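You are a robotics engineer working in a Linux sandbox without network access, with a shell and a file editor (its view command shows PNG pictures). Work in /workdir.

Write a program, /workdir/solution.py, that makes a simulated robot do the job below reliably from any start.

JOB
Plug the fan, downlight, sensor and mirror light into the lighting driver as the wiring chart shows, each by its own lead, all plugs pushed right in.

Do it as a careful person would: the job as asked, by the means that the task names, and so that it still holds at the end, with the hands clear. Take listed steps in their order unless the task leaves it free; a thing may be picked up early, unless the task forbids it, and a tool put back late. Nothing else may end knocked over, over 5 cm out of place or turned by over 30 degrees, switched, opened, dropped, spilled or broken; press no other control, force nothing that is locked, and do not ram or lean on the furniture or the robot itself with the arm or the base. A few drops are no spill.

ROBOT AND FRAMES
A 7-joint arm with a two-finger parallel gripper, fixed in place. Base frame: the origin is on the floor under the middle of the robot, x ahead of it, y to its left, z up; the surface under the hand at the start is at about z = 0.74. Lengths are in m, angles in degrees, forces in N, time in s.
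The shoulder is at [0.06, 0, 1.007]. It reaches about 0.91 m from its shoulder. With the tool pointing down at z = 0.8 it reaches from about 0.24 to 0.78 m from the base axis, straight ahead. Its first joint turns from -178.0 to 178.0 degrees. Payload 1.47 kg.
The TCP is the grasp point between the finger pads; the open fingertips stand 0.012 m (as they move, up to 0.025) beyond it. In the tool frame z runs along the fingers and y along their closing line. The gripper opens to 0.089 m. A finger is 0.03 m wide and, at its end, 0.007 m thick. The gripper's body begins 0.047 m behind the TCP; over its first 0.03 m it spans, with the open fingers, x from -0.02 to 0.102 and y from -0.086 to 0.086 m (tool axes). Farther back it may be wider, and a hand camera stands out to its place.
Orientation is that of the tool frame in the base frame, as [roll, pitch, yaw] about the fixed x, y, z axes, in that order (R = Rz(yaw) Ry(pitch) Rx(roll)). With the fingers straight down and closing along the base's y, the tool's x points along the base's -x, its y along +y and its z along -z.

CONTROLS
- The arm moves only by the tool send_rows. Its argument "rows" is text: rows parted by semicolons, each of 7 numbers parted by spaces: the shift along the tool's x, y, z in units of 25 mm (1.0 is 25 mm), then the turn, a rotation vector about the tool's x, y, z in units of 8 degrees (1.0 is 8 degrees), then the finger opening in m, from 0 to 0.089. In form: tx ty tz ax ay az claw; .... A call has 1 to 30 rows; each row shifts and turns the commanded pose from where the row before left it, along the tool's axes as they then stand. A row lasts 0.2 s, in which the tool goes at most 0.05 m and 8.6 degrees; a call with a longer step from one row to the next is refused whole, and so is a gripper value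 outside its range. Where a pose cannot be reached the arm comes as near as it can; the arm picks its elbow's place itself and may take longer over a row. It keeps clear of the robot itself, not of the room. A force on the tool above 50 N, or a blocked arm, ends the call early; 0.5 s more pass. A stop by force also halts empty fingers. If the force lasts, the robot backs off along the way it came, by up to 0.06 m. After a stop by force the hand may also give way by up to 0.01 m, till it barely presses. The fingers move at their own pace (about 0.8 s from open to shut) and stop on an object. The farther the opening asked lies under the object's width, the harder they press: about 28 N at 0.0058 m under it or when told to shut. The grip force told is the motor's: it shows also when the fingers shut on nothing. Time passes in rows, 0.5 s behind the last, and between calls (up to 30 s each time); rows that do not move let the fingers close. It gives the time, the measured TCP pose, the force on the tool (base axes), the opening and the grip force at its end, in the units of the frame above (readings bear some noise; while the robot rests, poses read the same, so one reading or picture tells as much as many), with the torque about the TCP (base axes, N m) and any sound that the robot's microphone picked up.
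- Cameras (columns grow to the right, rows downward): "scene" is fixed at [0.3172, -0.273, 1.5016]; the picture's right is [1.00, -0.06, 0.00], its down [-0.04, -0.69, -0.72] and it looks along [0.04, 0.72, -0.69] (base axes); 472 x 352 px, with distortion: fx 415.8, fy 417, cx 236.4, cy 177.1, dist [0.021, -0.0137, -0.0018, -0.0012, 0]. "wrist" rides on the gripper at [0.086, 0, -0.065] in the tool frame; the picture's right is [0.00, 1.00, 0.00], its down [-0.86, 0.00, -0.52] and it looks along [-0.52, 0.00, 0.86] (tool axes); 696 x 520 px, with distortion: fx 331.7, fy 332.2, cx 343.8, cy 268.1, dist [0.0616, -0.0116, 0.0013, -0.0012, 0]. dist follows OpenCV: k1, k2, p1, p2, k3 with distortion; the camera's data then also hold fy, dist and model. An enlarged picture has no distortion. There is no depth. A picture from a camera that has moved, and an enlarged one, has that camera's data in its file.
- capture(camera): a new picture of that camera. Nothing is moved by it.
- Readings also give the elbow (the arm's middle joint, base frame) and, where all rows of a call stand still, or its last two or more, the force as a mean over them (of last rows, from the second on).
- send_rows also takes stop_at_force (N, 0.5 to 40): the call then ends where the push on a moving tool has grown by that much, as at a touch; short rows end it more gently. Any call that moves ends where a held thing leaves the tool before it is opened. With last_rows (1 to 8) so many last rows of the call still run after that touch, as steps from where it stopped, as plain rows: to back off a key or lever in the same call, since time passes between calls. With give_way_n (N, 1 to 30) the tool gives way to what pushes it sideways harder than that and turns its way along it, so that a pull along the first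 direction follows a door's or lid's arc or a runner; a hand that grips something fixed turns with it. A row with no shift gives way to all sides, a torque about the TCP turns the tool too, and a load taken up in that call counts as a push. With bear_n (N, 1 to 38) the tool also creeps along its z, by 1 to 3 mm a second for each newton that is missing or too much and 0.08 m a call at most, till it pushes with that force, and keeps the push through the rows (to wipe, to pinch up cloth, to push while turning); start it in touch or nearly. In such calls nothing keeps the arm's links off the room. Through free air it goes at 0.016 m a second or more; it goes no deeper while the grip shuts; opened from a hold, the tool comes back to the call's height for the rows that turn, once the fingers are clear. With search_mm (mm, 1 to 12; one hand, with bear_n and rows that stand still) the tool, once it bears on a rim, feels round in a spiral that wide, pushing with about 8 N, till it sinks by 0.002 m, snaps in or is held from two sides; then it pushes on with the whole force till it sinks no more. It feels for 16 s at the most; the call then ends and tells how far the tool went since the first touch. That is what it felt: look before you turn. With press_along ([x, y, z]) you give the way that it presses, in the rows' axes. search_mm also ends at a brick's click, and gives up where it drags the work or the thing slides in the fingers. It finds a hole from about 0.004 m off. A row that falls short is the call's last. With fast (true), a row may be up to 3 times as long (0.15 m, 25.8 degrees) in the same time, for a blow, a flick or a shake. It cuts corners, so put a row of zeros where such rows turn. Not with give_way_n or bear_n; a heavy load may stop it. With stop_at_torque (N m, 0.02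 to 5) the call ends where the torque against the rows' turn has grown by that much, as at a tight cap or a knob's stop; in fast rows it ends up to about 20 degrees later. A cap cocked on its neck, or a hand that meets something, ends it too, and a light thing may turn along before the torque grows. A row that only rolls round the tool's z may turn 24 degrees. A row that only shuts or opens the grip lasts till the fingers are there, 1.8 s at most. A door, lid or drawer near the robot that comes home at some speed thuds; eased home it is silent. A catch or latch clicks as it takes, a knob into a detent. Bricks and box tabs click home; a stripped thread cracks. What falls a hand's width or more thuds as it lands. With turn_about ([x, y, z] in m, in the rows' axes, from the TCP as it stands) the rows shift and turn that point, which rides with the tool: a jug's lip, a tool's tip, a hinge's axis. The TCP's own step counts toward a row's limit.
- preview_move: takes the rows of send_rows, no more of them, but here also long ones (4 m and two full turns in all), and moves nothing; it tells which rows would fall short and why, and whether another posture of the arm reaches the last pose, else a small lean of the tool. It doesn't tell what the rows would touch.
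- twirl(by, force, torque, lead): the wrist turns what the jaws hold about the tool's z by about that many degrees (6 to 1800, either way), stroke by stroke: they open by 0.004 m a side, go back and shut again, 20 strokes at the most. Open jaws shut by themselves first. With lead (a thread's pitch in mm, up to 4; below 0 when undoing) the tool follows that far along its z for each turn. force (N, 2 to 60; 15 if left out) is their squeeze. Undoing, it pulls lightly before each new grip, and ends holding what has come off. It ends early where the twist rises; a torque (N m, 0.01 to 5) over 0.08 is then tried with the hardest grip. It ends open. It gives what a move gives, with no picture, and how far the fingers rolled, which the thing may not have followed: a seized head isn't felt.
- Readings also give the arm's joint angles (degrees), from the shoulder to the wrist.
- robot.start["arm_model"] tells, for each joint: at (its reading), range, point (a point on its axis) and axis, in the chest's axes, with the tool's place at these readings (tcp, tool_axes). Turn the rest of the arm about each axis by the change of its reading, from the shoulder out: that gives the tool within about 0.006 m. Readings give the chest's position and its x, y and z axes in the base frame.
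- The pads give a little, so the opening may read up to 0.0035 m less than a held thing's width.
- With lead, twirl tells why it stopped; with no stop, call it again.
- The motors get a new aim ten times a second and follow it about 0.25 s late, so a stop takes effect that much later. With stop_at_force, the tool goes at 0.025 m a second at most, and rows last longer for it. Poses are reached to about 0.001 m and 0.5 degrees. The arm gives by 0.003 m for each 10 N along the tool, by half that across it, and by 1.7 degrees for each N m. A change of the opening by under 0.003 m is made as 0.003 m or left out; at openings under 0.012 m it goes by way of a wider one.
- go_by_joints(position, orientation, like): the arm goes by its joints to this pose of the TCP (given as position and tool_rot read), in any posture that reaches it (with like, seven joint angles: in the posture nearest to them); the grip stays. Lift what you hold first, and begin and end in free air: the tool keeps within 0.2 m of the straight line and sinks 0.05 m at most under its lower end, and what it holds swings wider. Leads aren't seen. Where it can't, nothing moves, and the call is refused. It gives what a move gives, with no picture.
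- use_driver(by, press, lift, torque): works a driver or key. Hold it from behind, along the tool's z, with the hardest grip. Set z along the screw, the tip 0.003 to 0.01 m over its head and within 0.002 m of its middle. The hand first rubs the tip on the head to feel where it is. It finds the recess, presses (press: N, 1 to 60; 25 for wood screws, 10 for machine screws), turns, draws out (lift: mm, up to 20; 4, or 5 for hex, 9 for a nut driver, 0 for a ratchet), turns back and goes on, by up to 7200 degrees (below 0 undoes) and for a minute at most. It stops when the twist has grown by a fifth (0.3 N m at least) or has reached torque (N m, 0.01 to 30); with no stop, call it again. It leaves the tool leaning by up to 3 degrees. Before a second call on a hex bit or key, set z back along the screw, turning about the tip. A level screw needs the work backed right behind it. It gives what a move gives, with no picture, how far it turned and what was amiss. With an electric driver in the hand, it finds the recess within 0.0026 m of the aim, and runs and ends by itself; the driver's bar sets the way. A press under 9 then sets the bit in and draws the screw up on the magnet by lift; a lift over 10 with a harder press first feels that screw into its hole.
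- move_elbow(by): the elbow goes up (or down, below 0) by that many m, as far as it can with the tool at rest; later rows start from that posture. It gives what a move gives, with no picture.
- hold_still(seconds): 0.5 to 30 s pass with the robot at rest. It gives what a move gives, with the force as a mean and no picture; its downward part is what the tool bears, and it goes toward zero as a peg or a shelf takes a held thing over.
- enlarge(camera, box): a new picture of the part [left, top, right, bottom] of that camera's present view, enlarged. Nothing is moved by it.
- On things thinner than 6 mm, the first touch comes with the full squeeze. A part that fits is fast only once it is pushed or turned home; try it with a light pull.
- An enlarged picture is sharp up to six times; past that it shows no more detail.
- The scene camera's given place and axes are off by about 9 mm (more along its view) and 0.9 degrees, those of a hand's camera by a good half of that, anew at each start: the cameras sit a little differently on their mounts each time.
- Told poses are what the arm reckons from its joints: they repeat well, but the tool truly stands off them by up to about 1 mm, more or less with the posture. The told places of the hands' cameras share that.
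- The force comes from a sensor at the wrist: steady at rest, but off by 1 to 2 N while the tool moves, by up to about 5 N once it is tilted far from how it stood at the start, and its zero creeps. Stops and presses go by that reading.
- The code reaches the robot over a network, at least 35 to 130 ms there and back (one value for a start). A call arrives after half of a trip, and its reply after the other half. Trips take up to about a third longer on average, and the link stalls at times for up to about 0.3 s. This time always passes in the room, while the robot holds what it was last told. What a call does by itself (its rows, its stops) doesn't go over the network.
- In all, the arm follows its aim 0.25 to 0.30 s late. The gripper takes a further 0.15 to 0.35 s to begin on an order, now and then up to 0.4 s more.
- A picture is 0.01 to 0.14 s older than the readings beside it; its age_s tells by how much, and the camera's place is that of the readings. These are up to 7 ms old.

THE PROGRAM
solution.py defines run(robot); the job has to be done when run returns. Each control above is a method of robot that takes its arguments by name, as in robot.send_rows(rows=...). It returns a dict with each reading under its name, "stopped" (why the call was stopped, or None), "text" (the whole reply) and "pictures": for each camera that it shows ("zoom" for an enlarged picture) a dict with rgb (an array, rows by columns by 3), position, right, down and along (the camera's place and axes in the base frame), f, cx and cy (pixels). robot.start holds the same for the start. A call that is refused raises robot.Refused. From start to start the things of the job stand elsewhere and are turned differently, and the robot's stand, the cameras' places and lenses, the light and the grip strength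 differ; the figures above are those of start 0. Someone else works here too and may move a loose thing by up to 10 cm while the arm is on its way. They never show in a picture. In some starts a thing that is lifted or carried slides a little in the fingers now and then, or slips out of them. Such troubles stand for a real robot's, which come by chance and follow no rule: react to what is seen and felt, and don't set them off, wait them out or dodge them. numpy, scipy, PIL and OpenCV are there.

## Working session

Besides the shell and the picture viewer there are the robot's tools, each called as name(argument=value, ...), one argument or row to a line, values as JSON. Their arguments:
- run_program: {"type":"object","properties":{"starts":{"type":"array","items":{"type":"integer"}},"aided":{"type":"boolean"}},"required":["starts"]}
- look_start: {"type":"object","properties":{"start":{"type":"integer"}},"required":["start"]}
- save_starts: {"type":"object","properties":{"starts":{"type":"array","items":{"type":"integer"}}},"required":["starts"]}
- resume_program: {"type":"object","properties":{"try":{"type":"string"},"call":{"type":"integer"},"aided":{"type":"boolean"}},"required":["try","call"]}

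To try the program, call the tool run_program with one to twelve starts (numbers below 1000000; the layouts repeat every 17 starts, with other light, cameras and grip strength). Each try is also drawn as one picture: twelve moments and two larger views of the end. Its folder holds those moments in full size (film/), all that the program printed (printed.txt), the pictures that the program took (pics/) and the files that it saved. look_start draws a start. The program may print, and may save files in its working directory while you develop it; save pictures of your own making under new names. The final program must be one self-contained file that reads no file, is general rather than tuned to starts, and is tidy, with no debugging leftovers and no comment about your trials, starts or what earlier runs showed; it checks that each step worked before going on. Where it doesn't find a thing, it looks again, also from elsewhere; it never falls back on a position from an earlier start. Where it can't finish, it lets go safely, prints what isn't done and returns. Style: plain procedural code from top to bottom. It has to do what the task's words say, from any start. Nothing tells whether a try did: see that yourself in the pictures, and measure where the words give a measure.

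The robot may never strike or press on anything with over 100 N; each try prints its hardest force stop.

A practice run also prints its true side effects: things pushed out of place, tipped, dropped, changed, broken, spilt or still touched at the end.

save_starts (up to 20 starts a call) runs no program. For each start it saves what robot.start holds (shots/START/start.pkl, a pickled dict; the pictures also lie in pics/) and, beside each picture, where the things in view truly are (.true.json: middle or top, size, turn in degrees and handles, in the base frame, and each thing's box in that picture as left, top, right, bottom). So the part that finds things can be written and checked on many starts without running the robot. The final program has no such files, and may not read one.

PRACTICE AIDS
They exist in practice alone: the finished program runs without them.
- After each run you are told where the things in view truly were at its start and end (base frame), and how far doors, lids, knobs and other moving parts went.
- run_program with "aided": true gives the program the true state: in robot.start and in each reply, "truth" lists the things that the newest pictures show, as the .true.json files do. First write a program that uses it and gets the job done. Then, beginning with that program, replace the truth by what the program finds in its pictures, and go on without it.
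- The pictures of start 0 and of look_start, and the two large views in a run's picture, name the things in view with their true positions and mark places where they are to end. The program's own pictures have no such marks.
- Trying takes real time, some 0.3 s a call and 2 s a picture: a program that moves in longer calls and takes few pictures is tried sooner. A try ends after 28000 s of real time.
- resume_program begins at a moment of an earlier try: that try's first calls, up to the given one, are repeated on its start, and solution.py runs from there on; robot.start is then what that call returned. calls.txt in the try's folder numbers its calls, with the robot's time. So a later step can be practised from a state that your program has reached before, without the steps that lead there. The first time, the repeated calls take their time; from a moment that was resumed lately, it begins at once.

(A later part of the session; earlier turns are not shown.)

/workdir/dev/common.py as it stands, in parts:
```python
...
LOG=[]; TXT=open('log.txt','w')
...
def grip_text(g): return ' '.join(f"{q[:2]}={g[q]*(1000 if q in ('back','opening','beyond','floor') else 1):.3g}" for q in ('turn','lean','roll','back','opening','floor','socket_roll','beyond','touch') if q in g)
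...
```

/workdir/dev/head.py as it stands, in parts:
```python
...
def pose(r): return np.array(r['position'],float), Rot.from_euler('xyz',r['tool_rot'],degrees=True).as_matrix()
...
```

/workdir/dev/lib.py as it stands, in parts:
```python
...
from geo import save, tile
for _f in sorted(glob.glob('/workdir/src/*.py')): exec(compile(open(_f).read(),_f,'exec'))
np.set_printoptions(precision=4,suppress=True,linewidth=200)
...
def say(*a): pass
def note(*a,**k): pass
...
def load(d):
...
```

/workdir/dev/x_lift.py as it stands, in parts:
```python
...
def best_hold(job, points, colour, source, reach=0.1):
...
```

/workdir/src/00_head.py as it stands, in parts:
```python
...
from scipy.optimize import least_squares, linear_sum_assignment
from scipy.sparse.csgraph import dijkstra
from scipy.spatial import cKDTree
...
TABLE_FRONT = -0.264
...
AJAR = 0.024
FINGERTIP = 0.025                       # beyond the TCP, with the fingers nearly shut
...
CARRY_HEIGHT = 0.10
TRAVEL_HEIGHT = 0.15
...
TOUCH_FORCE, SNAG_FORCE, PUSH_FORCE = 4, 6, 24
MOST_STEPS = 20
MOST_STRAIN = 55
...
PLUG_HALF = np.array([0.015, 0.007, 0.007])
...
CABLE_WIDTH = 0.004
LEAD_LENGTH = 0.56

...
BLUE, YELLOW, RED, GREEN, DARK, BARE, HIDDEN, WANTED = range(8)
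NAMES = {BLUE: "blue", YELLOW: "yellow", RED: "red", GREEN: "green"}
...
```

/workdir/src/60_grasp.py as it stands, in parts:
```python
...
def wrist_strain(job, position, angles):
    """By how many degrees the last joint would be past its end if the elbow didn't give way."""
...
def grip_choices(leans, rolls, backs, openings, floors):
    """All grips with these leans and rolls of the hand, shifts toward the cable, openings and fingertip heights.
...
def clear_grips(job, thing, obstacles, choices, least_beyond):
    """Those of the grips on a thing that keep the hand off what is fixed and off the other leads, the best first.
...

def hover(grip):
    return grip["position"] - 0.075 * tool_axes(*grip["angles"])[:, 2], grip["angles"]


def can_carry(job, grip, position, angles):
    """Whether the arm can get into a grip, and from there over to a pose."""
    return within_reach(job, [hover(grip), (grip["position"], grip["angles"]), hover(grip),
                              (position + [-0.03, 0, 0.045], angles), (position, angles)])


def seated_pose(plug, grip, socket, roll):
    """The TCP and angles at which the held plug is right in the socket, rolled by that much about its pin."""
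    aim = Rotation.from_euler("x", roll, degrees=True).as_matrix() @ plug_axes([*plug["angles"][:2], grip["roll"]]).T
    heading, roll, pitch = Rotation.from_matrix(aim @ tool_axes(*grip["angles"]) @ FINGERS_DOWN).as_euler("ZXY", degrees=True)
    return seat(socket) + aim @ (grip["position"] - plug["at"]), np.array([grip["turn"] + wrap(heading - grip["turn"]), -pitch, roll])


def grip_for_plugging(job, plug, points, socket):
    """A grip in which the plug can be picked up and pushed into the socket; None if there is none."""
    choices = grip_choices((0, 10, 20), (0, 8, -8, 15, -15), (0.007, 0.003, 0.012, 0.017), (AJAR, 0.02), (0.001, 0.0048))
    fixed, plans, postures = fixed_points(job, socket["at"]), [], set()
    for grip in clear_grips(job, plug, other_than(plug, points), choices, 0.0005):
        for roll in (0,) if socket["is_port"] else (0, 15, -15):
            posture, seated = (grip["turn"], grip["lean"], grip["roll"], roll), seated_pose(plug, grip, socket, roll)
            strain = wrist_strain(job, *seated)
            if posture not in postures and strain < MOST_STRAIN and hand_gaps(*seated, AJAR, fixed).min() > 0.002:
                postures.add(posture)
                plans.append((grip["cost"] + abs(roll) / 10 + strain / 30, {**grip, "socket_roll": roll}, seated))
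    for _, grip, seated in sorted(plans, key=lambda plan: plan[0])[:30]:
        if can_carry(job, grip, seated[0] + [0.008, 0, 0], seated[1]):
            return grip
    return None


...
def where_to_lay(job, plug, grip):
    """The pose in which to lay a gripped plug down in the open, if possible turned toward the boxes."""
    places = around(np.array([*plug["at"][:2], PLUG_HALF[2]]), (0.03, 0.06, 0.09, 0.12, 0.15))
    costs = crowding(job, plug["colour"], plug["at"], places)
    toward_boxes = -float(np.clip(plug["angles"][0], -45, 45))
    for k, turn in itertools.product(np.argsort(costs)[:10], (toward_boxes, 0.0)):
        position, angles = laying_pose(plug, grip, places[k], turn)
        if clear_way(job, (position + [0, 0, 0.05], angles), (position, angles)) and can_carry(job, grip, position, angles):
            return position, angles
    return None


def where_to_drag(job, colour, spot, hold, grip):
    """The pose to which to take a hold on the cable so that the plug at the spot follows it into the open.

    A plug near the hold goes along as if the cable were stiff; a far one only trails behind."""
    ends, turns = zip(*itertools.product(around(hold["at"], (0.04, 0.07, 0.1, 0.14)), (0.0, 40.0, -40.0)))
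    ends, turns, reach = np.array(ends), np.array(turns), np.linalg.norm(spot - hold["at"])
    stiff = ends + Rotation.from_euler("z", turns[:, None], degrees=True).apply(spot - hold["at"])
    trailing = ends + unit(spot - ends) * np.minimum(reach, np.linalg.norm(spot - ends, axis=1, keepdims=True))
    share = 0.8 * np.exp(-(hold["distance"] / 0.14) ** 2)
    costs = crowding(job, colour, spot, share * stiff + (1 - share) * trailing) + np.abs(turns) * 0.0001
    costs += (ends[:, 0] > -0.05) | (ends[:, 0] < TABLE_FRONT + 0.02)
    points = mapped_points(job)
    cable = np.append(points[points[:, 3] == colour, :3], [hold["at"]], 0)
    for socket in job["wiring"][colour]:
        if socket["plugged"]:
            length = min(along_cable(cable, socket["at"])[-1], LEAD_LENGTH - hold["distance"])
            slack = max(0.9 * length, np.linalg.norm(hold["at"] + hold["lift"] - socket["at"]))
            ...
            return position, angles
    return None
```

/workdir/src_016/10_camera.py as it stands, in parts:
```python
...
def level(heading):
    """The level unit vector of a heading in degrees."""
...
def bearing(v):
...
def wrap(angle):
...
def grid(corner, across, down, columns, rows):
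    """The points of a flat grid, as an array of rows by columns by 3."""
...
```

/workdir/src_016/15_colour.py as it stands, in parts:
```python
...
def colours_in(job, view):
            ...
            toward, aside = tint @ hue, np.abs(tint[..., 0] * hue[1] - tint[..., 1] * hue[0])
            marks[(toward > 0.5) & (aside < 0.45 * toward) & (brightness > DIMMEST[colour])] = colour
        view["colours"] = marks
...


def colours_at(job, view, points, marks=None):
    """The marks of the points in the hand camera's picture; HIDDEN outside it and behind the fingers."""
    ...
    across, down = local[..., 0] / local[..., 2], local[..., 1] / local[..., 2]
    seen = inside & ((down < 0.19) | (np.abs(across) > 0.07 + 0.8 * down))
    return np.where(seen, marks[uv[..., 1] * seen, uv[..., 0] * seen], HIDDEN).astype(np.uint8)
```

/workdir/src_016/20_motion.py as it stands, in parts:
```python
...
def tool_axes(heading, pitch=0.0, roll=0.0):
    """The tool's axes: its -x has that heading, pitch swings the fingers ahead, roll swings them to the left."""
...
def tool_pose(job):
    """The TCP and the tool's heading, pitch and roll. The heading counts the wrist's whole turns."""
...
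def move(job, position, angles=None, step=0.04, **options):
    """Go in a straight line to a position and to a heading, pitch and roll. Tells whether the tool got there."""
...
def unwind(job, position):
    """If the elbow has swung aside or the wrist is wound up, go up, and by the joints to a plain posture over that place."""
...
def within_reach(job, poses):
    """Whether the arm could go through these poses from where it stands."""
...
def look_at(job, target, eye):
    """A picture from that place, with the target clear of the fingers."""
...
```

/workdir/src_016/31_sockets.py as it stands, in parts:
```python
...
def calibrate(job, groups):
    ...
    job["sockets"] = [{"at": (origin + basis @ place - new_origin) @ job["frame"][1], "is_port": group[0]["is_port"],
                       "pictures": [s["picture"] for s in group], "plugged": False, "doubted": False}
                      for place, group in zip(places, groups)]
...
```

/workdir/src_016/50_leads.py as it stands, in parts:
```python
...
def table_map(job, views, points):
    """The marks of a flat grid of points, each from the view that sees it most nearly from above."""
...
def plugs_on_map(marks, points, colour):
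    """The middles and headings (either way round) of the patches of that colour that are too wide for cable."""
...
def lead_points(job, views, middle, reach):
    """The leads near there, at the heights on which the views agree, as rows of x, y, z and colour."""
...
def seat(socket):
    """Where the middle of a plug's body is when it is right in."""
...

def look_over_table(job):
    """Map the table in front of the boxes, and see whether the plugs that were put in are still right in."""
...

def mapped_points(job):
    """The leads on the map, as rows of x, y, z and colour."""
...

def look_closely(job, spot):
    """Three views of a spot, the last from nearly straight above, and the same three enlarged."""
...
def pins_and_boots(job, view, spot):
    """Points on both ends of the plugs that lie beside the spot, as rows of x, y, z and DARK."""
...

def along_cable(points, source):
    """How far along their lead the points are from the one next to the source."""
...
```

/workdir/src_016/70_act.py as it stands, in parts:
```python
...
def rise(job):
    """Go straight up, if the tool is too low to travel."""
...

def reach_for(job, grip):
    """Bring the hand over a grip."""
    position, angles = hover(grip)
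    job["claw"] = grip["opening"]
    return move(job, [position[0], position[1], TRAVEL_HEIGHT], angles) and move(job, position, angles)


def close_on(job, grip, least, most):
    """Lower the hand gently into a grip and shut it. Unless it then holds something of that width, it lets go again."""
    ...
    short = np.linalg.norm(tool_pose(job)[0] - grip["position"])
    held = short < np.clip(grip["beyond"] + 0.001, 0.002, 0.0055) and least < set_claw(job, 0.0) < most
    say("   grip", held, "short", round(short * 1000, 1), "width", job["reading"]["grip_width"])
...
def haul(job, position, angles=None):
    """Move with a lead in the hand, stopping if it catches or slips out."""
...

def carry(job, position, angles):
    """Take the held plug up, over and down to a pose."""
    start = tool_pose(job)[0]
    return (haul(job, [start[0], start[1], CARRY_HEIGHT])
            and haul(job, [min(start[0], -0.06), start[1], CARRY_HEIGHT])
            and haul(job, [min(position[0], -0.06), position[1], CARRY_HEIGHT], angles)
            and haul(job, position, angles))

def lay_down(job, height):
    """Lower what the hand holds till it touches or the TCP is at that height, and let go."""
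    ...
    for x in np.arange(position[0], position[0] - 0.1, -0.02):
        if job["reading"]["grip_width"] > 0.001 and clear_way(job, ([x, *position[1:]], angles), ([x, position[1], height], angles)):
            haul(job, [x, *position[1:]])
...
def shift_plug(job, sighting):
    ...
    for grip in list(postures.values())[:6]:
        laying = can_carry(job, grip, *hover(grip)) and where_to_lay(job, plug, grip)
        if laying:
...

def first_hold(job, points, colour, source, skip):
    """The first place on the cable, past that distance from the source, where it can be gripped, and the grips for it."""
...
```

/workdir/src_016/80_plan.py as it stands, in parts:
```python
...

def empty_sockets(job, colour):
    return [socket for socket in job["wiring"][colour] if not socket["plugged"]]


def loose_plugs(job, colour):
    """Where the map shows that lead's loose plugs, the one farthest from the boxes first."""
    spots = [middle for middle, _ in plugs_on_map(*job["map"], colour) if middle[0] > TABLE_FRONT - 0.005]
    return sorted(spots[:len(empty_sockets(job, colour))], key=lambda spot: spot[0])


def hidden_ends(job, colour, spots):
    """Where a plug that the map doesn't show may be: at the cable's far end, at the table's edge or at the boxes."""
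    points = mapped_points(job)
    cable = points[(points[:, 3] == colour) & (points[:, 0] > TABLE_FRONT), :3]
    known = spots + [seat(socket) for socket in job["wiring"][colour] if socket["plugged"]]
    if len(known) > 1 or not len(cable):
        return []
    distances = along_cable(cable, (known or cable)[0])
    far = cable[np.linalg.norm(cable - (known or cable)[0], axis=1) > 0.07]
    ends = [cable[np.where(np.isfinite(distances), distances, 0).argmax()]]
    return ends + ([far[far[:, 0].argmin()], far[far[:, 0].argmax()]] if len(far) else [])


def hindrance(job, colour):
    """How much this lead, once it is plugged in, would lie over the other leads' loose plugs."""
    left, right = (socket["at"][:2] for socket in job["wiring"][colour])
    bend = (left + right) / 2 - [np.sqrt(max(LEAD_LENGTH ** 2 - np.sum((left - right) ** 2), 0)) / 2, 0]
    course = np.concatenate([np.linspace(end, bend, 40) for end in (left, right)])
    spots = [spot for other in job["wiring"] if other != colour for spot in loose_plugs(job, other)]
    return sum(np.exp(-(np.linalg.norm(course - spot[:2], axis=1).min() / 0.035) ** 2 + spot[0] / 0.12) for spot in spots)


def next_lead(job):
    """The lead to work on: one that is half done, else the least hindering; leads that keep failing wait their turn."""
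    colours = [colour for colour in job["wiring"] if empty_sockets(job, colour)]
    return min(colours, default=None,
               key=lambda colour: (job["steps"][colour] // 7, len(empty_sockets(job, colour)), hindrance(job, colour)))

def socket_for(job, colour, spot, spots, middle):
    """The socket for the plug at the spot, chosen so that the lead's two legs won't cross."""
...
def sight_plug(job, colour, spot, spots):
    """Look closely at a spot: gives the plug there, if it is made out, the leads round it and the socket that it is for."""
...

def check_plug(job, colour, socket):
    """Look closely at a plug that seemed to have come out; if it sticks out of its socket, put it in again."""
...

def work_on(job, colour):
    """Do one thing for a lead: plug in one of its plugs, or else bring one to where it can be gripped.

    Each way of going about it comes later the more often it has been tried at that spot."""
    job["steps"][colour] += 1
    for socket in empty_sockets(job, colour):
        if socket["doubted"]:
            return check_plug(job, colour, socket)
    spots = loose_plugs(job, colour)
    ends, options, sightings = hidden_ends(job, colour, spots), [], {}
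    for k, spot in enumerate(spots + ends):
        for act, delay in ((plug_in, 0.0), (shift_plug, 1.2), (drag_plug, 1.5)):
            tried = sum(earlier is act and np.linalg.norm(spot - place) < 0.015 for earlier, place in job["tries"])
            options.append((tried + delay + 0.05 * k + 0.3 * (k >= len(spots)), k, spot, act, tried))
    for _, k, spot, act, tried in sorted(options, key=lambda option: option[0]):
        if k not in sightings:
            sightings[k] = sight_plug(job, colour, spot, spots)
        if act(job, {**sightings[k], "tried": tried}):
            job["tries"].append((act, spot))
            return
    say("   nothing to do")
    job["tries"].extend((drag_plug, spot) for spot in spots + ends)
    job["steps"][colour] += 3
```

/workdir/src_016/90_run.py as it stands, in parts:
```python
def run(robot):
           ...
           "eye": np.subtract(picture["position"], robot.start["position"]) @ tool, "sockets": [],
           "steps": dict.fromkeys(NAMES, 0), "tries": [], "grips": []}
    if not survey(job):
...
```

View /workdir/view/b.png

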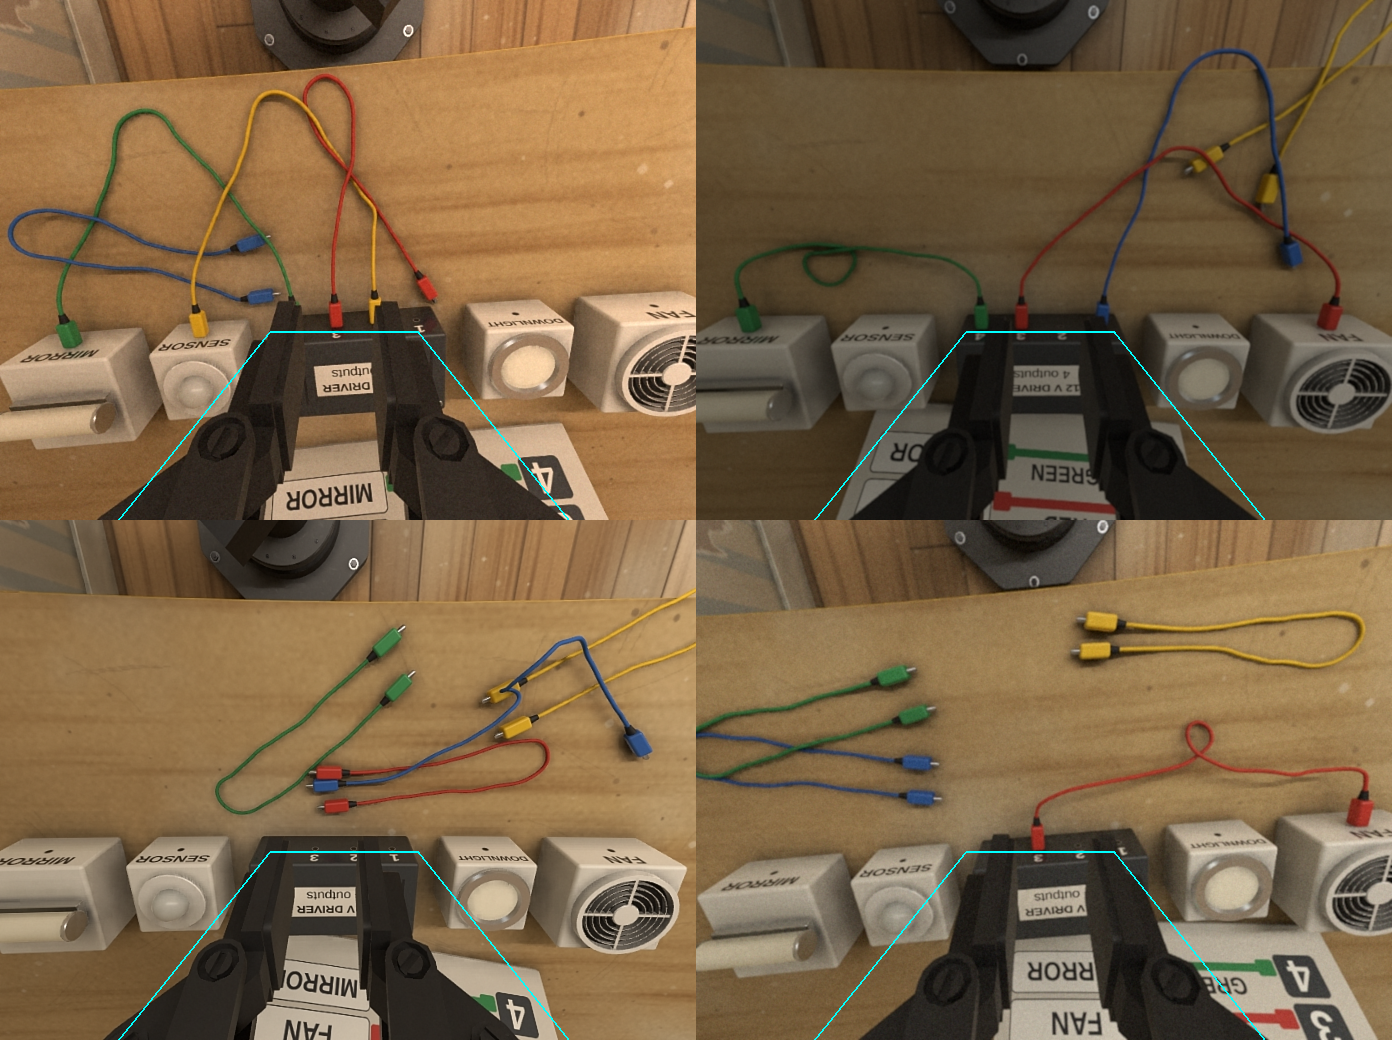

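```bash
cd /workdir && python3 - <<'E'
import re
def sub(p,a,b):
    s=open(p).read(); assert s.count(a)==1,(p,a,s.count(a)); open(p,'w').write(s.replace(a,b))
def cut(p,start,end,new):
    s=open(p).read(); i=s.index(start); j=s.index(end,i+1) if end else len(s); open(p,'w').write(s[:i]+new+s[j:])
h='src/00_head.py'
sub(h,"import dijkstra","import dijkstra, minimum_spanning_tree")
sub(h,"LEAD_LENGTH = 0.56","LEAD_LENGTH = 0.535                     # between the middles of its plugs")
sub(h,"MOST_STEPS = 20","MOST_STEPS = 26")
c='src/15_colour.py'
sub(c,"            marks[(toward > 0.5) &","            palest = np.where((brightness > 1.15) & (colour == YELLOW), 0.38, 0.5)\n            marks[(toward > palest) &")
sub(c,"((down < 0.19) | (np.abs(across) > 0.07 + 0.8 * down))","((down < 0.085) | (np.abs(across) > 0.14 + 0.72 * down))")
sub('src/31_sockets.py',', "doubted": False','')
l='src/50_leads.py'
cut(l,"def look_over_table","def mapped_points",'''def looks_seated(job, socket, views):
    """Whether the views show a plug's body right up to the socket."""
    nose = grid(socket["at"] + [-0.0045, -0.002, PLUG_HALF[2]], [-0.001, 0, 0], [0, 0.002, 0], 2, 3)
    marks = np.array([colours_at(job, view, nose) for view in views])
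    return np.sum(marks < DARK) > np.sum((marks == DARK) | (marks == BARE))


def look_over_table(job):
    """Map the table in front of the boxes, and see whether the plugs that were put in are still right in."""
    stops = np.array([0.27, 0.09, -0.09, -0.29])[::1 if tool_pose(job)[0][1] > 0 else -1]
    unwind(job, np.array([-0.14, stops[0] * 0.6, 0.3]))
    views = [look_at(job, np.array([-0.14, y, 0.0]), np.array([-0.2, y, 0.38])) for y in stops]
    for socket in job["sockets"]:
        if socket["plugged"] and not looks_seated(job, socket, views):
            socket["plugged"] = looks_seated(job, socket, look_closely(job, seat(socket))[1])
            say("doubted", socket["at"] * 1000, socket["plugged"])
    points = grid([0.04, 0.55, PLUG_HALF[2]], [0, -0.001, 0], [-0.001, 0, 0], 1100, 345)
    job["map"] = table_map(job, views, points), points
    say("map", sum(e["kind"] == "map" for e in LOG), "t", round(job["reading"]["time_s"]), "in", sum(s["plugged"] for s in job["sockets"]))
    note(job, "map", views=[v["told"] for v in views], marks=job["map"][0])


''')
cut(l,"def along_cable",None,'''def empty_sockets(job, colour):
    return [socket for socket in job["wiring"][colour] if not socket["plugged"]]


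def filled_seats(job, colour):
    return [seat(socket) for socket in job["wiring"][colour] if socket["plugged"]]


def loose_plugs(job, colour):
    """Where the map shows that lead's loose plugs, the one farthest from the boxes first."""
    spots = [middle for middle, _ in plugs_on_map(*job["map"], colour) if middle[0] > TABLE_FRONT - 0.005]
    return sorted(spots[:len(empty_sockets(job, colour))], key=lambda spot: spot[0])


def along_cable(points, source):
    """How far along their lead the points are from the source; stretches that are covered are bridged."""
    tree = cKDTree(points[:, :2])
    links = minimum_spanning_tree(tree.sparse_distance_matrix(tree, 0.09)).maximum(tree.sparse_distance_matrix(tree, 0.007))
    gap, nearest = tree.query(source[:2])
    return gap + dijkstra(links, directed=False, indices=nearest)


def trace_lead(job, colour):
    """That lead's points on the map, and how far along it each is from the nearest loose plug."""
    points = mapped_points(job)
    cable, spots, seats = points[points[:, 3] == colour, :3], loose_plugs(job, colour), filled_seats(job, colour)
    if not len(cable):
        return cable, np.zeros(0)
    if spots:
        lengths = np.min([along_cable(cable, spot) for spot in spots], 0)
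    elif seats:
        lengths = LEAD_LENGTH - along_cable(cable, seats[0])
    else:
        lengths = along_cable(cable, cable[np.nan_to_num(along_cable(cable, cable.mean(0)), posinf=0).argmax()])
    return cable[np.isfinite(lengths)], lengths[np.isfinite(lengths)]
''')
g='src/60_grasp.py'
cut(g,"def hover","def seated_pose",'''def way_into(grip):
    """The poses by which the hand comes into a grip: high over it, just short of it, and the grip's own."""
    short = grip["position"] - 0.075 * tool_axes(*grip["angles"])[:, 2]
    return [(position, grip["angles"]) for position in (np.array([*short[:2], TRAVEL_HEIGHT]), short, grip["position"])]


def carrying_way(start, end):
    """The poses by which a plug goes up, clear of the boxes, over, and down to a pose."""
    (first, first_angles), (last, last_angles) = start, end
    return [(np.array([first[0], first[1], CARRY_HEIGHT]), first_angles),
            (np.array([min(first[0], -0.06), first[1], CARRY_HEIGHT]), first_angles),
            (np.array([min(last[0], -0.06), last[1], CARRY_HEIGHT]), last_angles), end]


def can_carry(job, grip, end):
    """Whether the arm can get into a grip, and from there over to a pose."""
    return within_reach(job, way_into(grip) + carrying_way((grip["position"], grip["angles"]), end))


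''')
sub(g,"can_carry(job, grip, seated[0] + [0.008, 0, 0], seated[1])","can_carry(job, grip, (seated[0] + [0.008, 0, 0], seated[1]))")
sub(g,"can_carry(job, grip, position, angles):\n            return position, angles\n    return None\n\n\ndef where_to_drag","can_carry(job, grip, (position, angles)):\n            return position, angles\n    return None\n\n\ndef where_to_drag")
cut(g,"def where_to_drag",None,'''def best_hold(job, points, colour, cable, costs):
    """The best place for a grip on that colour's cable among the lead points, and the grips there; None if there is none.

    The costs tell how unsuited each of the cable's points on the map is."""
    choices = grip_choices((0, 12, -12), (0, 10, -10), (0.0,), (AJAR, 0.016), (-0.002,))
    own = points[(points[:, 3] == colour) & (points[:, 0] > TABLE_FRONT + 0.005), :3]
    costs, best = costs[cKDTree(cable[:, :2]).query(own[:, :2])[1]], {"cost": 12.0}
    while len(own) and costs.min() < best["cost"]:
        cost, apart = costs.min(), np.linalg.norm(own - own[costs.argmin()], axis=1)
        costs[apart < 0.006] = np.inf
        middle, patch = own[apart < 0.005].mean(0), own[apart < 0.01, :2] - own[apart < 0.01, :2].mean(0)
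        along, across = np.linalg.svd(patch)[2]
        if len(patch) >= 8 and np.abs(patch @ across).max() < 0.005:
            hold, marked = {"at": middle, "angles": np.array([bearing(along) % 180, 0, 0])}, points.copy()
            marked[(points[:, 3] == colour) & (np.linalg.norm(points[:, :3] - middle, axis=1) < 0.022), 3] = WANTED
            grips = clear_grips(job, hold, marked, choices, 0.0005)
            if grips and cost + grips[0]["cost"] < best["cost"]:
                best = {**hold, "grips": grips, "cost": cost + grips[0]["cost"]}
    return best if "grips" in best else None


def places_to_lay_out(job, colour, legs):
    """Places for the hold on a lead, and headings for its legs from there, that put its plugs in the open; the best first."""
    x, y, headings = (part.ravel() for part in np.meshgrid(np.arange(-0.29, -0.08, 0.02), np.arange(-0.44, 0.45, 0.02),
                                                           np.arange(-105, 106, 15)))
    ends = x + 1j * y
    landing = np.array([leg + along + 1j * aside for leg in legs for along in (-0.01, 0.015)
                        for aside in np.linspace(-0.025, 0.025, 5) * len(legs)])
    landings = ends[:, None] + np.exp(1j * np.radians(headings))[:, None] * landing
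    points = mapped_points(job)
    others = np.append(points[points[:, 3] != colour, :2], [[1.0, 0.0]], 0)
    room = cKDTree(others).query(np.stack([landings.real, landings.imag], -1), distance_upper_bound=0.03)[0]
    costs = (4 * np.maximum(1 - room / 0.03, 0) + 40 * np.maximum(np.abs(landings.real + 0.155) - 0.035, 0)).mean(1)
    costs += 3 * np.abs(landings.imag.mean(1) - np.mean([socket["at"][1] for socket in empty_sockets(job, colour)]))
    costs += np.abs(headings) / 300 + 5 * np.maximum(-0.26 - x, 0)
    for filled in filled_seats(job, colour):
        costs += 30 * np.maximum(np.hypot(x - filled[0], y - filled[1]) - 0.8 * (LEAD_LENGTH - legs[0]), 0)
    return [(costs[k], np.array([x[k], y[k], 0.0]), headings[k]) for k in np.argsort(costs)[:40]]


def laying_out_way(job, colour, grip, legs, end, heading, angles):
    """The poses by which a lead is lifted till its plugs hang, taken over, and laid out to the end, plugs first."""
    start, leg = grip["position"], max(legs)
    top, touch = leg + 0.09 + FINGERTIP, end + (leg + 0.02) * level(heading)
    way = [start + [0, 0, 0.03], [min(start[0], -0.13), start[1], top / 2], [-0.17, np.clip(start[1], -0.33, 0.22), top], touch + [0, 0, top]]
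    for swing, spare in zip(np.radians([0, 22, 45, 68, 87]), (0.02, 0.005, -0.005, 0.0, 0.02)):
        way.append(touch - (leg + spare) * np.sin(swing) * level(heading) + [0, 0, FINGERTIP + (leg + spare) * np.cos(swing)])
    way = np.array(way)
    for filled in filled_seats(job, colour):
        slack = max(0.85 * (LEAD_LENGTH - leg), np.linalg.norm(way[0] - filled))
        way = filled + (way - filled) * np.minimum(1, slack / np.linalg.norm(way - filled, axis=1, keepdims=True))
    return [(position, grip["angles"] if k < 3 else angles) for k, position in enumerate(way)]


def plan_laying_out(job, colour, hold, legs, heading):
    """A grip on the hold and the way on from it, for a lead whose legs now have that heading; None if there is none."""
    plans, postures = [], {}
    for grip in hold["grips"]:
        postures.setdefault((grip["turn"], grip["lean"], grip["roll"]), grip)
    for (cost, end, new_heading), grip, whole in itertools.product(places_to_lay_out(job, colour, legs), postures.values(), (0, 360, -360)):
        angles = grip["angles"] + [wrap(new_heading - heading) + whole, 0, 0]
        strain = max(wrist_strain(job, end + reach * level(new_heading), angles) for reach in (0, max(legs)))
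        if strain < 30:
            plans.append((cost + grip["cost"] + strain / 20 + abs(angles[0] - grip["angles"][0]) / 400, grip, end, new_heading, angles))
    plans.sort(key=lambda plan: plan[0])
    for _, grip, end, new_heading, angles in (plans[int(k ** 1.8)] for k in range(int(len(plans) ** (1 / 1.8)))):
        way = laying_out_way(job, colour, grip, legs, end, new_heading, angles)
        if within_reach(job, way_into(grip) + way):
            say("   lay out", hold["at"] * 1000, np.array(legs) * 1000, grip_text(grip), "from", round(heading), "to", end[:2] * 1000, new_heading)
            return grip, way
    return None
''')
a='src/70_act.py'
cut(a,"def reach_for","def close_on",'''def reach_for(job, grip):
    """Bring the hand over a grip."""
    job["claw"] = grip["opening"]
    return all(move(job, *pose) for pose in way_into(grip)[:2])


''')
sub(a,'''held = short < np.clip(grip["beyond"] + 0.001, 0.002, 0.0055) and''','''held = short < np.clip(grip["beyond"] + 0.001, 0.002, 0.0055) - min(grip["floor"], 0) and''')
cut(a,"def carry","def lay_down",'''def carry(job, position, angles):
    """Take the held plug up, over and down to a pose."""
    return all(haul(job, *pose) for pose in carrying_way(tool_pose(job), (position, angles)))


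''')
sub(a,"laying = can_carry(job, grip, *hover(grip)) and where_to_lay(job, plug, grip)","laying = within_reach(job, way_into(grip)) and where_to_lay(job, plug, grip)")
cut(a,"def first_hold",None,'''def lay_out(job, colour):
    """Lift a lead by its cable, off and from under the others, and lay it on top with its plugs in the open.

    A lead with both plugs loose is taken by its middle, else near the loose plug. Tells whether it tried."""
    cable, lengths = trace_lead(job, colour)
    whole = not filled_seats(job, colour)
    if len(cable) < 20:
        return False
    costs = 60 * np.abs(lengths - LEAD_LENGTH / 2) if whole else 20 * np.abs(lengths - 0.09) + 20 * (lengths < 0.035)
    costs += sum(4 * np.exp(-(np.linalg.norm((cable - tried)[:, :2], axis=1) / 0.025) ** 2) for tried in job["holds"])
    rough = best_hold(job, mapped_points(job) - [0, 0, 0.004, 0], colour, cable, costs)
    spot = rough["at"] if rough else cable[costs.argmin()]
    job["holds"].append(spot)
    views, _ = look_closely(job, spot)
    near = np.concatenate([lead_points(job, views, spot, 0.07), pins_and_boots(job, views[-1], spot)])
    hold = best_hold(job, near, colour, cable, costs + 20 * (np.abs(cable - spot)[:, :2].max(1) > 0.04))
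    note(job, "cable", views=[v["told"] for v in views], at=spot, colour=colour, plug=None, points=near)
    if hold is None:
        say("   no hold", spot * 1000, rough is None)
        return False
    apart = np.linalg.norm((cable - hold["at"])[:, :2], axis=1)
    length = lengths[apart.argmin()]
    legs = [length - 0.017, LEAD_LENGTH - length - 0.017] if whole else [length]
    heading = hold["angles"][0] + 90 * whole
    heading += 180 * ((cable[(apart < apart.min() + 0.1) & (lengths <= length)].mean(0) - hold["at"]) @ level(heading) < 0)
    plan = plan_laying_out(job, colour, hold, legs, heading)
    if plan is None:
        say("   no way", hold["at"] * 1000, len(hold["grips"]))
        return False
    grip, way = plan
    if reach_for(job, grip) and close_on(job, grip, 0.001, 0.006):
        if all(haul(job, *pose) for pose in way):
            job["on_top"] = colour
        say("   held", job["reading"]["grip_width"])
        lay_down(job, FINGERTIP + CABLE_WIDTH / 2)
    rise(job)
    return True
''')
sub(a,'''if job["reading"]["grip_width"] > 0.001 and clear_way''','''if clear_way''')
p='src/80_plan.py'
cut(p,"def empty_sockets","def socket_for",'''def lies_badly(job, colour):
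    """Whether a loose plug of that lead is hidden, or the whole lead lies near the boxes or under a lead that is in."""
    spots, points = loose_plugs(job, colour), mapped_points(job)
    if len(spots) < len(empty_sockets(job, colour)):
        return True
    if filled_seats(job, colour):
        return False
    if job["on_top"] == colour:
        return spots[-1][0] > -0.06
    tied = points[np.isin(points[:, 3], [other for other in job["wiring"] if filled_seats(job, other)]), :2]
    return spots[-1][0] > -0.11 or cKDTree(points[points[:, 3] == colour, :2]).query(tied)[0].min(initial=1) < 0.012


def hindrance(job, colour):
    """How far this lead, once it is plugged in, would lie over the other loose leads toward their middles."""
    left, right = (socket["at"][:2] for socket in job["wiring"][colour])
    bend = (left + right) / 2 - [np.sqrt(max(LEAD_LENGTH ** 2 - np.sum((left - right) ** 2), 0)) / 2, 0]
    course = cKDTree(np.concatenate([np.linspace(end, bend, 40) for end in (left, right)]))
    traces = [trace_lead(job, other) for other in job["wiring"] if other != colour and empty_sockets(job, other)]
    return sum((2 * lengths[course.query(cable[:, :2])[0] < 0.02].max(initial=0) / LEAD_LENGTH) ** 2 for cable, lengths in traces)


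def next_lead(job):
    """The lead to work on: one that is begun, else the handiest and least hindering; one that keeps failing waits its turn."""
    colours = [colour for colour in job["wiring"] if empty_sockets(job, colour)]
    return min(colours, default=None,
               key=lambda colour: (job["steps"][colour] // 9, len(empty_sockets(job, colour)), colour != job["on_top"],
                                   hindrance(job, colour) + 0.6 * lies_badly(job, colour)))


''')
cut(p,"def check_plug",None,'''def work_on(job, colour):
    """Do one thing for a lead: plug in one of its plugs, or else bring them to where they can be gripped.

    Each way of going about it comes later the more often it has been tried."""
    job["steps"][colour] += 1
    job["on_top"] = colour if job["on_top"] == colour else None
    spots, sightings = loose_plugs(job, colour), {}
    options = [((-1.0 if lies_badly(job, colour) else 0.7) + 0.3 * job["laid_out"][colour], None, lay_out)]
    for (k, spot), (act, delay) in itertools.product(enumerate(spots), ((plug_in, 0.0), (shift_plug, 1.5))):
        tried = sum(earlier is act and np.linalg.norm(spot - place) < 0.015 for earlier, place in job["tries"])
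        options.append((tried + delay + 0.05 * k, k, act))
    for _, k, act in sorted(options, key=lambda option: option[0]):
        if act is lay_out:
            job["laid_out"][colour] += 1
            if lay_out(job, colour) or lay_out(job, colour):
                return
        else:
            sightings[k] = sightings.get(k) or sight_plug(job, colour, spots[k], spots)
            if act(job, sightings[k]):
                job["tries"].append((act, spots[k]))
                return
    say("   nothing to do")
    job["steps"][colour] += 3
''')
sub('src/90_run.py','''"steps": dict.fromkeys(NAMES, 0), "tries": [], "grips": []}''','''"steps": dict.fromkeys(NAMES, 0), "laid_out": dict.fromkeys(NAMES, 0), "on_top": None, "tries": [], "grips": [], "holds": []}''')
E
cat > dev/t_plan.py <<'E'
exec(open('dev/lib.py').read())
def job_of(e):
    job=pickle.loads(e['state']); job.update(steps=dict.fromkeys(NAMES,0),laid_out=dict.fromkeys(NAMES,0),on_top=None,tries=[],grips=[],holds=[])
    pts=grid([0.04, 0.55, PLUG_HALF[2]], [0, -0.001, 0], [-0.001, 0, 0], 1100, 345); job['map']=(e['marks'],pts); return job
if __name__=='__main__':
  for d in sys.argv[1:]:
    e=[e for e in pickle.load(open(d+'/log.pkl','rb')) if e['kind']=='map'][0]; job=job_of(e); t=time.time()
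    print(d,{NAMES[c]:(round(float(hindrance(job,c)),2),int(lies_badly(job,c))) for c in NAMES},NAMES[next_lead(job)],round(time.time()-t,1))
    for c in NAMES:
        t=time.time(); cable,lengths=trace_lead(job,c); h=best_hold(job,mapped_points(job)-[0,0,0.004,0],c,cable,60*np.abs(lengths-LEAD_LENGTH/2))
        print('    ',NAMES[c],len(loose_plugs(job,c)),round(lengths.max(),3),h and (h['at'][:2].round(3).tolist(),round(h['cost'],1)),round(time.time()-t,1),end=';')
    t=time.time(); print(places_to_lay_out(job,RED,[0.25,0.25])[0],round(time.time()-t,1))
E
python3 dev/t_plan.py runs/016_start* runs/014_start{5,7,12}
```

```text
runs/016_start0 {'blue': (0.84, 1), 'yellow': (0.05, 0), 'red': (1.02, 1), 'green': (0.58, 0)} yellow 7.5
     blue 2 0.272 ([-0.057, -0.383], np.float64(0.2)) 0.4;     yellow 2 0.27 ([-0.124, 0.237], np.float64(2.5)) 0.4;     red 2 0.272 ([-0.08, 0.3], np.float64(0.0)) 0.4;     green 2 0.272 ([-0.166, -0.42], np.float64(0.0)) 0.3;(np.float64(0.9541731472131569), array([-0.27,  0.1 ,  0.  ]), np.int64(60)) 0.0
runs/016_start1 {'blue': (0.12, 1), 'yellow': (0.98, 0), 'red': (0.01, 1), 'green': (0.21, 0)} green 7.8
     blue 2 0.271 ([-0.024, -0.257], np.float64(2.0)) 0.6;     yellow 2 0.26 ([-0.257, 0.346], np.float64(4.3)) 0.3;     red 2 0.268 ([-0.032, 0.374], np.float64(0.7)) 0.4;     green 2 0.273 ([-0.078, -0.254], np.float64(0.0)) 0.2;(np.float64(0.5251689112398096), array([-0.27,  0.34,  0.  ]), np.int64(-60)) 0.0
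runs/016_start10 {'blue': (0.23, 1), 'yellow': (0.44, 0), 'red': (0.04, 1), 'green': (1.12, 1)} yellow 8.4
     blue 2 0.283 ([-0.024, -0.343], np.float64(2.1)) 0.6;     yellow 2 0.273 ([-0.252, 0.389], np.float64(0.3)) 0.4;     red 2 0.271 ([-0.048, 0.323], np.float64(0.0)) 0.4;     green 2 0.274 ([-0.25, -0.239], np.float64(0.0)) 0.3;(np.float64(0.6447686117159228), array([-0.27,  0.3 ,  0.  ]), np.int64(-60)) 0.0
runs/016_start11 {'blue': (0.44, 1), 'yellow': (0.19, 0), 'red': (0.06, 1), 'green': (0.76, 0)} yellow 8.7
     blue 2 0.272 ([-0.093, -0.309], np.float64(1.7)) 0.6;     yellow 2 0.269 ([-0.257, 0.338], np.float64(1.8)) 0.4;     red 2 0.271 ([-0.204, 0.25], np.float64(0.1)) 0.4;     green 2 0.274 ([-0.066, -0.357], np.float64(0.1)) 0.3;(np.float64(0.6681352801164554), array([-0.27,  0.  ,  0.  ]), np.int64(60)) 0.0
runs/016_start15 {'blue': (0.2, 1), 'yellow': (0.22, 0), 'red': (0.22, 1), 'green': (0.45, 0)} yellow 8.3
     blue 2 0.254 ([-0.059, -0.384], np.float64(4.8)) 0.7;     yellow 2 0.269 ([-0.11, 0.387], np.float64(0.0)) 0.4;     red 2 0.27 ([-0.059, 0.325], np.float64(3.1)) 0.6;     green 2 0.273 ([-0.235, -0.256], np.float64(0.0)) 0.3;(np.float64(0.6459346825999264), array([-0.27,  0.3 ,  0.  ]), np.int64(-60)) 0.1
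runs/016_start16 {'blue': (4.02, 1), 'yellow': (0.21, 1), 'red': (1.03, 1), 'green': (0.74, 0)} green 9.0
     blue 2 0.271 ([-0.117, -0.321], np.float64(0.3)) 0.7;     yellow 2 0.272 ([-0.074, 0.237], np.float64(1.9)) 0.6;     red 2 0.498 ([-0.172, 0.334], np.float64(0.0)) 0.3;     green 2 0.273 ([-0.044, -0.313], np.float64(0.4)) 0.3;(np.float64(0.9288228867708992), array([-0.23,  0.06,  0.  ]), np.int64(75)) 0.0
runs/016_start2 {'blue': (0.5, 1), 'yellow': (0.98, 0), 'red': (0.0, 1), 'green': (0.74, 0)} red 9.5
     blue 2 0.254 ([-0.038, -0.376], np.float64(4.2)) 0.7;     yellow 2 0.271 ([-0.256, 0.417], np.float64(1.1)) 0.4;     red 2 0.272 ([-0.103, 0.252], np.float64(0.0)) 0.5;     green 2 0.269 ([-0.088, -0.192], np.float64(2.6)) 0.4;(np.float64(0.5252112928084808), array([-0.27,  0.34,  0.  ]), np.int64(-60)) 0.0
runs/016_start3 {'blue': (0.68, 1), 'yellow': (2.32, 0), 'red': (0.82, 1), 'green': (1.02, 0)} green 9.5
     blue 2 0.46 ([-0.034, -0.285], np.float64(0.3)) 0.5;     yellow 2 0.273 ([-0.159, 0.262], np.float64(0.4)) 0.5;     red 2 0.271 ([-0.108, 0.305], np.float64(0.6)) 0.4;     green 2 0.273 ([-0.224, -0.358], np.float64(0.1)) 0.3;(np.float64(0.9387512361980773), array([-0.27,  0.1 ,  0.  ]), np.int64(60)) 0.0
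runs/016_start4 {'blue': (0.52, 1), 'yellow': (0.02, 0), 'red': (0.85, 1), 'green': (0.44, 1)} yellow 9.2
     blue 2 0.269 ([-0.048, -0.412], np.float64(1.7)) 0.7;     yellow 2 0.269 ([-0.112, 0.299], np.float64(0.9)) 0.5;     red 2 0.27 ([-0.208, 0.276], np.float64(0.0)) 0.4;     green 2 0.273 ([-0.113, -0.405], np.float64(1.6)) 0.4;(np.float64(0.9026924755757334), array([-0.27,  0.22,  0.  ]), np.int64(-60)) 0.0
runs/016_start6 {'blue': (0.41, 1), 'yellow': (0.25, 0), 'red': (0.58, 1), 'green': (1.02, 0)} yellow 9.2
     blue 2 0.271 ([-0.098, -0.294], np.float64(0.6)) 0.5;     yellow 2 0.271 ([-0.166, 0.291], np.float64(0.3)) 0.5;     red 2 0.266 ([-0.032, 0.362], np.float64(1.1)) 0.4;     green 2 0.274 ([-0.227, -0.407], np.float64(0.0)) 0.3;(np.float64(1.000260311734152), array([-0.27,  0.12,  0.  ]), np.int64(60)) 0.0
runs/016_start8 {'blue': (0.46, 1), 'yellow': (0.01, 0), 'red': (0.32, 1), 'green': (0.3, 0)} yellow 8.3
     blue 2 0.27 ([-0.149, -0.328], np.float64(4.9)) 0.5;     yellow 2 0.27 ([-0.187, 0.317], np.float64(0.1)) 0.5;     red 2 0.282 ([-0.187, 0.266], np.float64(0.3)) 0.3;     green 2 0.275 ([-0.121, -0.333], np.float64(4.8)) 0.5;(np.float64(0.810752910075643), array([-0.27,  0.26,  0.  ]), np.int64(-60)) 0.0
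runs/016_start9 {'blue': (0.35, 1), 'yellow': (0.61, 0), 'red': (0.88, 1), 'green': (1.04, 0)} yellow 7.2
     blue 2 0.272 ([-0.025, -0.294], np.float64(3.4)) 0.7;     yellow 2 0.27 ([-0.105, 0.284], np.float64(1.3)) 0.4;     red 2 0.271 ([-0.173, 0.382], np.float64(0.0)) 0.3;     green 2 0.27 ([-0.114, -0.278], np.float64(1.2)) 0.2;(np.float64(1.0498325994732218), array([-0.23,  0.1 ,  0.  ]), np.int64(75)) 0.0Traceback (most recent call last):
  File "/workdir/dev/t_plan.py", line 7, in <module>
    e=[e for e in pickle.load(open(d+'/log.pkl','rb')) if e['kind']=='map'][0]; job=job_of(e); t=time.time()
                                                                                    ~~~~~~^^^
  File "/workdir/dev/t_plan.py", line 3, in job_of
    job=pickle.loads(e['state']); job.update(steps=dict.fromkeys(NAMES,0),laid_out=dict.fromkeys(NAMES,0),on_top=None,tries=[],grips=[],holds=[])
                     ~^^^^^^^^^
KeyError: 'state'
```

```bash
cd /workdir && cat > dev/edit.py <<'E'
def sub(p,a,b):
    p='/workdir/src/'+p; s=open(p).read(); assert s.count(a)==1,(p,a,s.count(a)); open(p,'w').write(s.replace(a,b))
def cut(p,start,end,new):
    p='/workdir/src/'+p; s=open(p).read(); i=s.index(start); j=s.index(end,i+1) if end else len(s); open(p,'w').write(s[:i]+new+s[j:])
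E
python3 - <<'E'
exec(open('dev/edit.py').read())
l='50_leads.py'
sub(l,'''    job["map"] = table_map(job, views, points), points
''','''    read_map(job, table_map(job, views, points), points)
''')
sub(l,'''marks=job["map"][0])''','''marks=table_map(job, views, points))''')
cut(l,"def mapped_points","def look_closely","")
cut(l,"def loose_plugs","def along_cable","")
cut(l,"def trace_lead",None,'''def read_map(job, marks, points):
    """Note the leads' points on the map, as rows of x, y, z and colour, and for each lead: its loose plugs, the one
    farthest from the boxes first, its cable, and how far along it each point is from the nearest loose plug."""
    shown = (marks < DARK)[::2, ::2]
    job["points"], job["leads"] = np.column_stack([points[::2, ::2][shown], marks[::2, ::2][shown]]), {}
    for colour in job["wiring"]:
        cable, seats = job["points"][job["points"][:, 3] == colour, :3], filled_seats(job, colour)
        spots = [middle for middle, _ in plugs_on_map(marks, points, colour) if middle[0] > TABLE_FRONT - 0.005]
        spots = sorted(spots[:2 - len(seats)], key=lambda spot: spot[0])
        if not len(cable):
            lengths = np.zeros(0)
        elif spots:
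            lengths = np.min([along_cable(cable, spot) for spot in spots], 0)
        elif seats:
            lengths = LEAD_LENGTH - along_cable(cable, seats[0])
        else:
            lengths = along_cable(cable, cable[np.nan_to_num(along_cable(cable, cable.mean(0)), posinf=0).argmax()])
        lengths = lengths if seats else np.minimum(lengths, LEAD_LENGTH - lengths)
        job["leads"][colour] = {"spots": spots, "cable": cable[np.isfinite(lengths)], "lengths": lengths[np.isfinite(lengths)]}
''')
import glob
for f in glob.glob('src/*.py'):
    s=open(f).read(); s=s.replace('mapped_points(job)','job["points"]').replace('loose_plugs(job, colour)','job["leads"][colour]["spots"]'); open(f,'w').write(s)
sub('70_act.py','cable, lengths = trace_lead(job, colour)','cable, lengths = job["leads"][colour]["cable"], job["leads"][colour]["lengths"]')
sub('80_plan.py','''    traces = [trace_lead(job, other) for other in job["wiring"] if other != colour and empty_sockets(job, other)]
    return sum((2 * lengths[course.query(cable[:, :2])[0] < 0.02].max(initial=0) / LEAD_LENGTH) ** 2 for cable, lengths in traces)''','''    others = [lead for other, lead in job["leads"].items() if other != colour and empty_sockets(job, other)]
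    return sum((2 * lead["lengths"][course.query(lead["cable"][:, :2])[0] < 0.02].max(initial=0) / LEAD_LENGTH) ** 2 for lead in others)''')
E
cat > dev/t_plan.py <<'E'
exec(open('dev/lib.py').read())
def job_of(e):
    job=pickle.loads(e['state']); job.update(steps=dict.fromkeys(NAMES,0),laid_out=dict.fromkeys(NAMES,0),on_top=None,tries=[],grips=[],holds=[])
    pts=grid([0.04, 0.55, PLUG_HALF[2]], [0, -0.001, 0], [-0.001, 0, 0], 1100, 345); read_map(job,e['marks'],pts); return job
if __name__=='__main__':
  for d in sys.argv[1:]:
    t=time.time(); e=[e for e in pickle.load(open(d+'/log.pkl','rb')) if e['kind']=='map'][0]; job=job_of(e)
    print(d,{NAMES[c]:(round(float(hindrance(job,c)),2),int(lies_badly(job,c))) for c in NAMES},NAMES[next_lead(job)],round(time.time()-t,1))
E
python3 dev/t_plan.py runs/016_start{3,16,2}; dev/build.sh dev/common.py; python3 -m pyflakes solution.py 2>&1 | head
```

```text
runs/016_start3 {'blue': (0.68, 1), 'yellow': (0.42, 0), 'red': (0.82, 1), 'green': (1.0, 0)} yellow 2.2
runs/016_start16 {'blue': (0.67, 1), 'yellow': (0.21, 1), 'red': (1.0, 1), 'green': (0.74, 0)} green 2.0
runs/016_start2 {'blue': (0.5, 1), 'yellow': (0.98, 0), 'red': (0.0, 1), 'green': (0.74, 0)} red 1.8
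python3.13: No module named pyflakes
```

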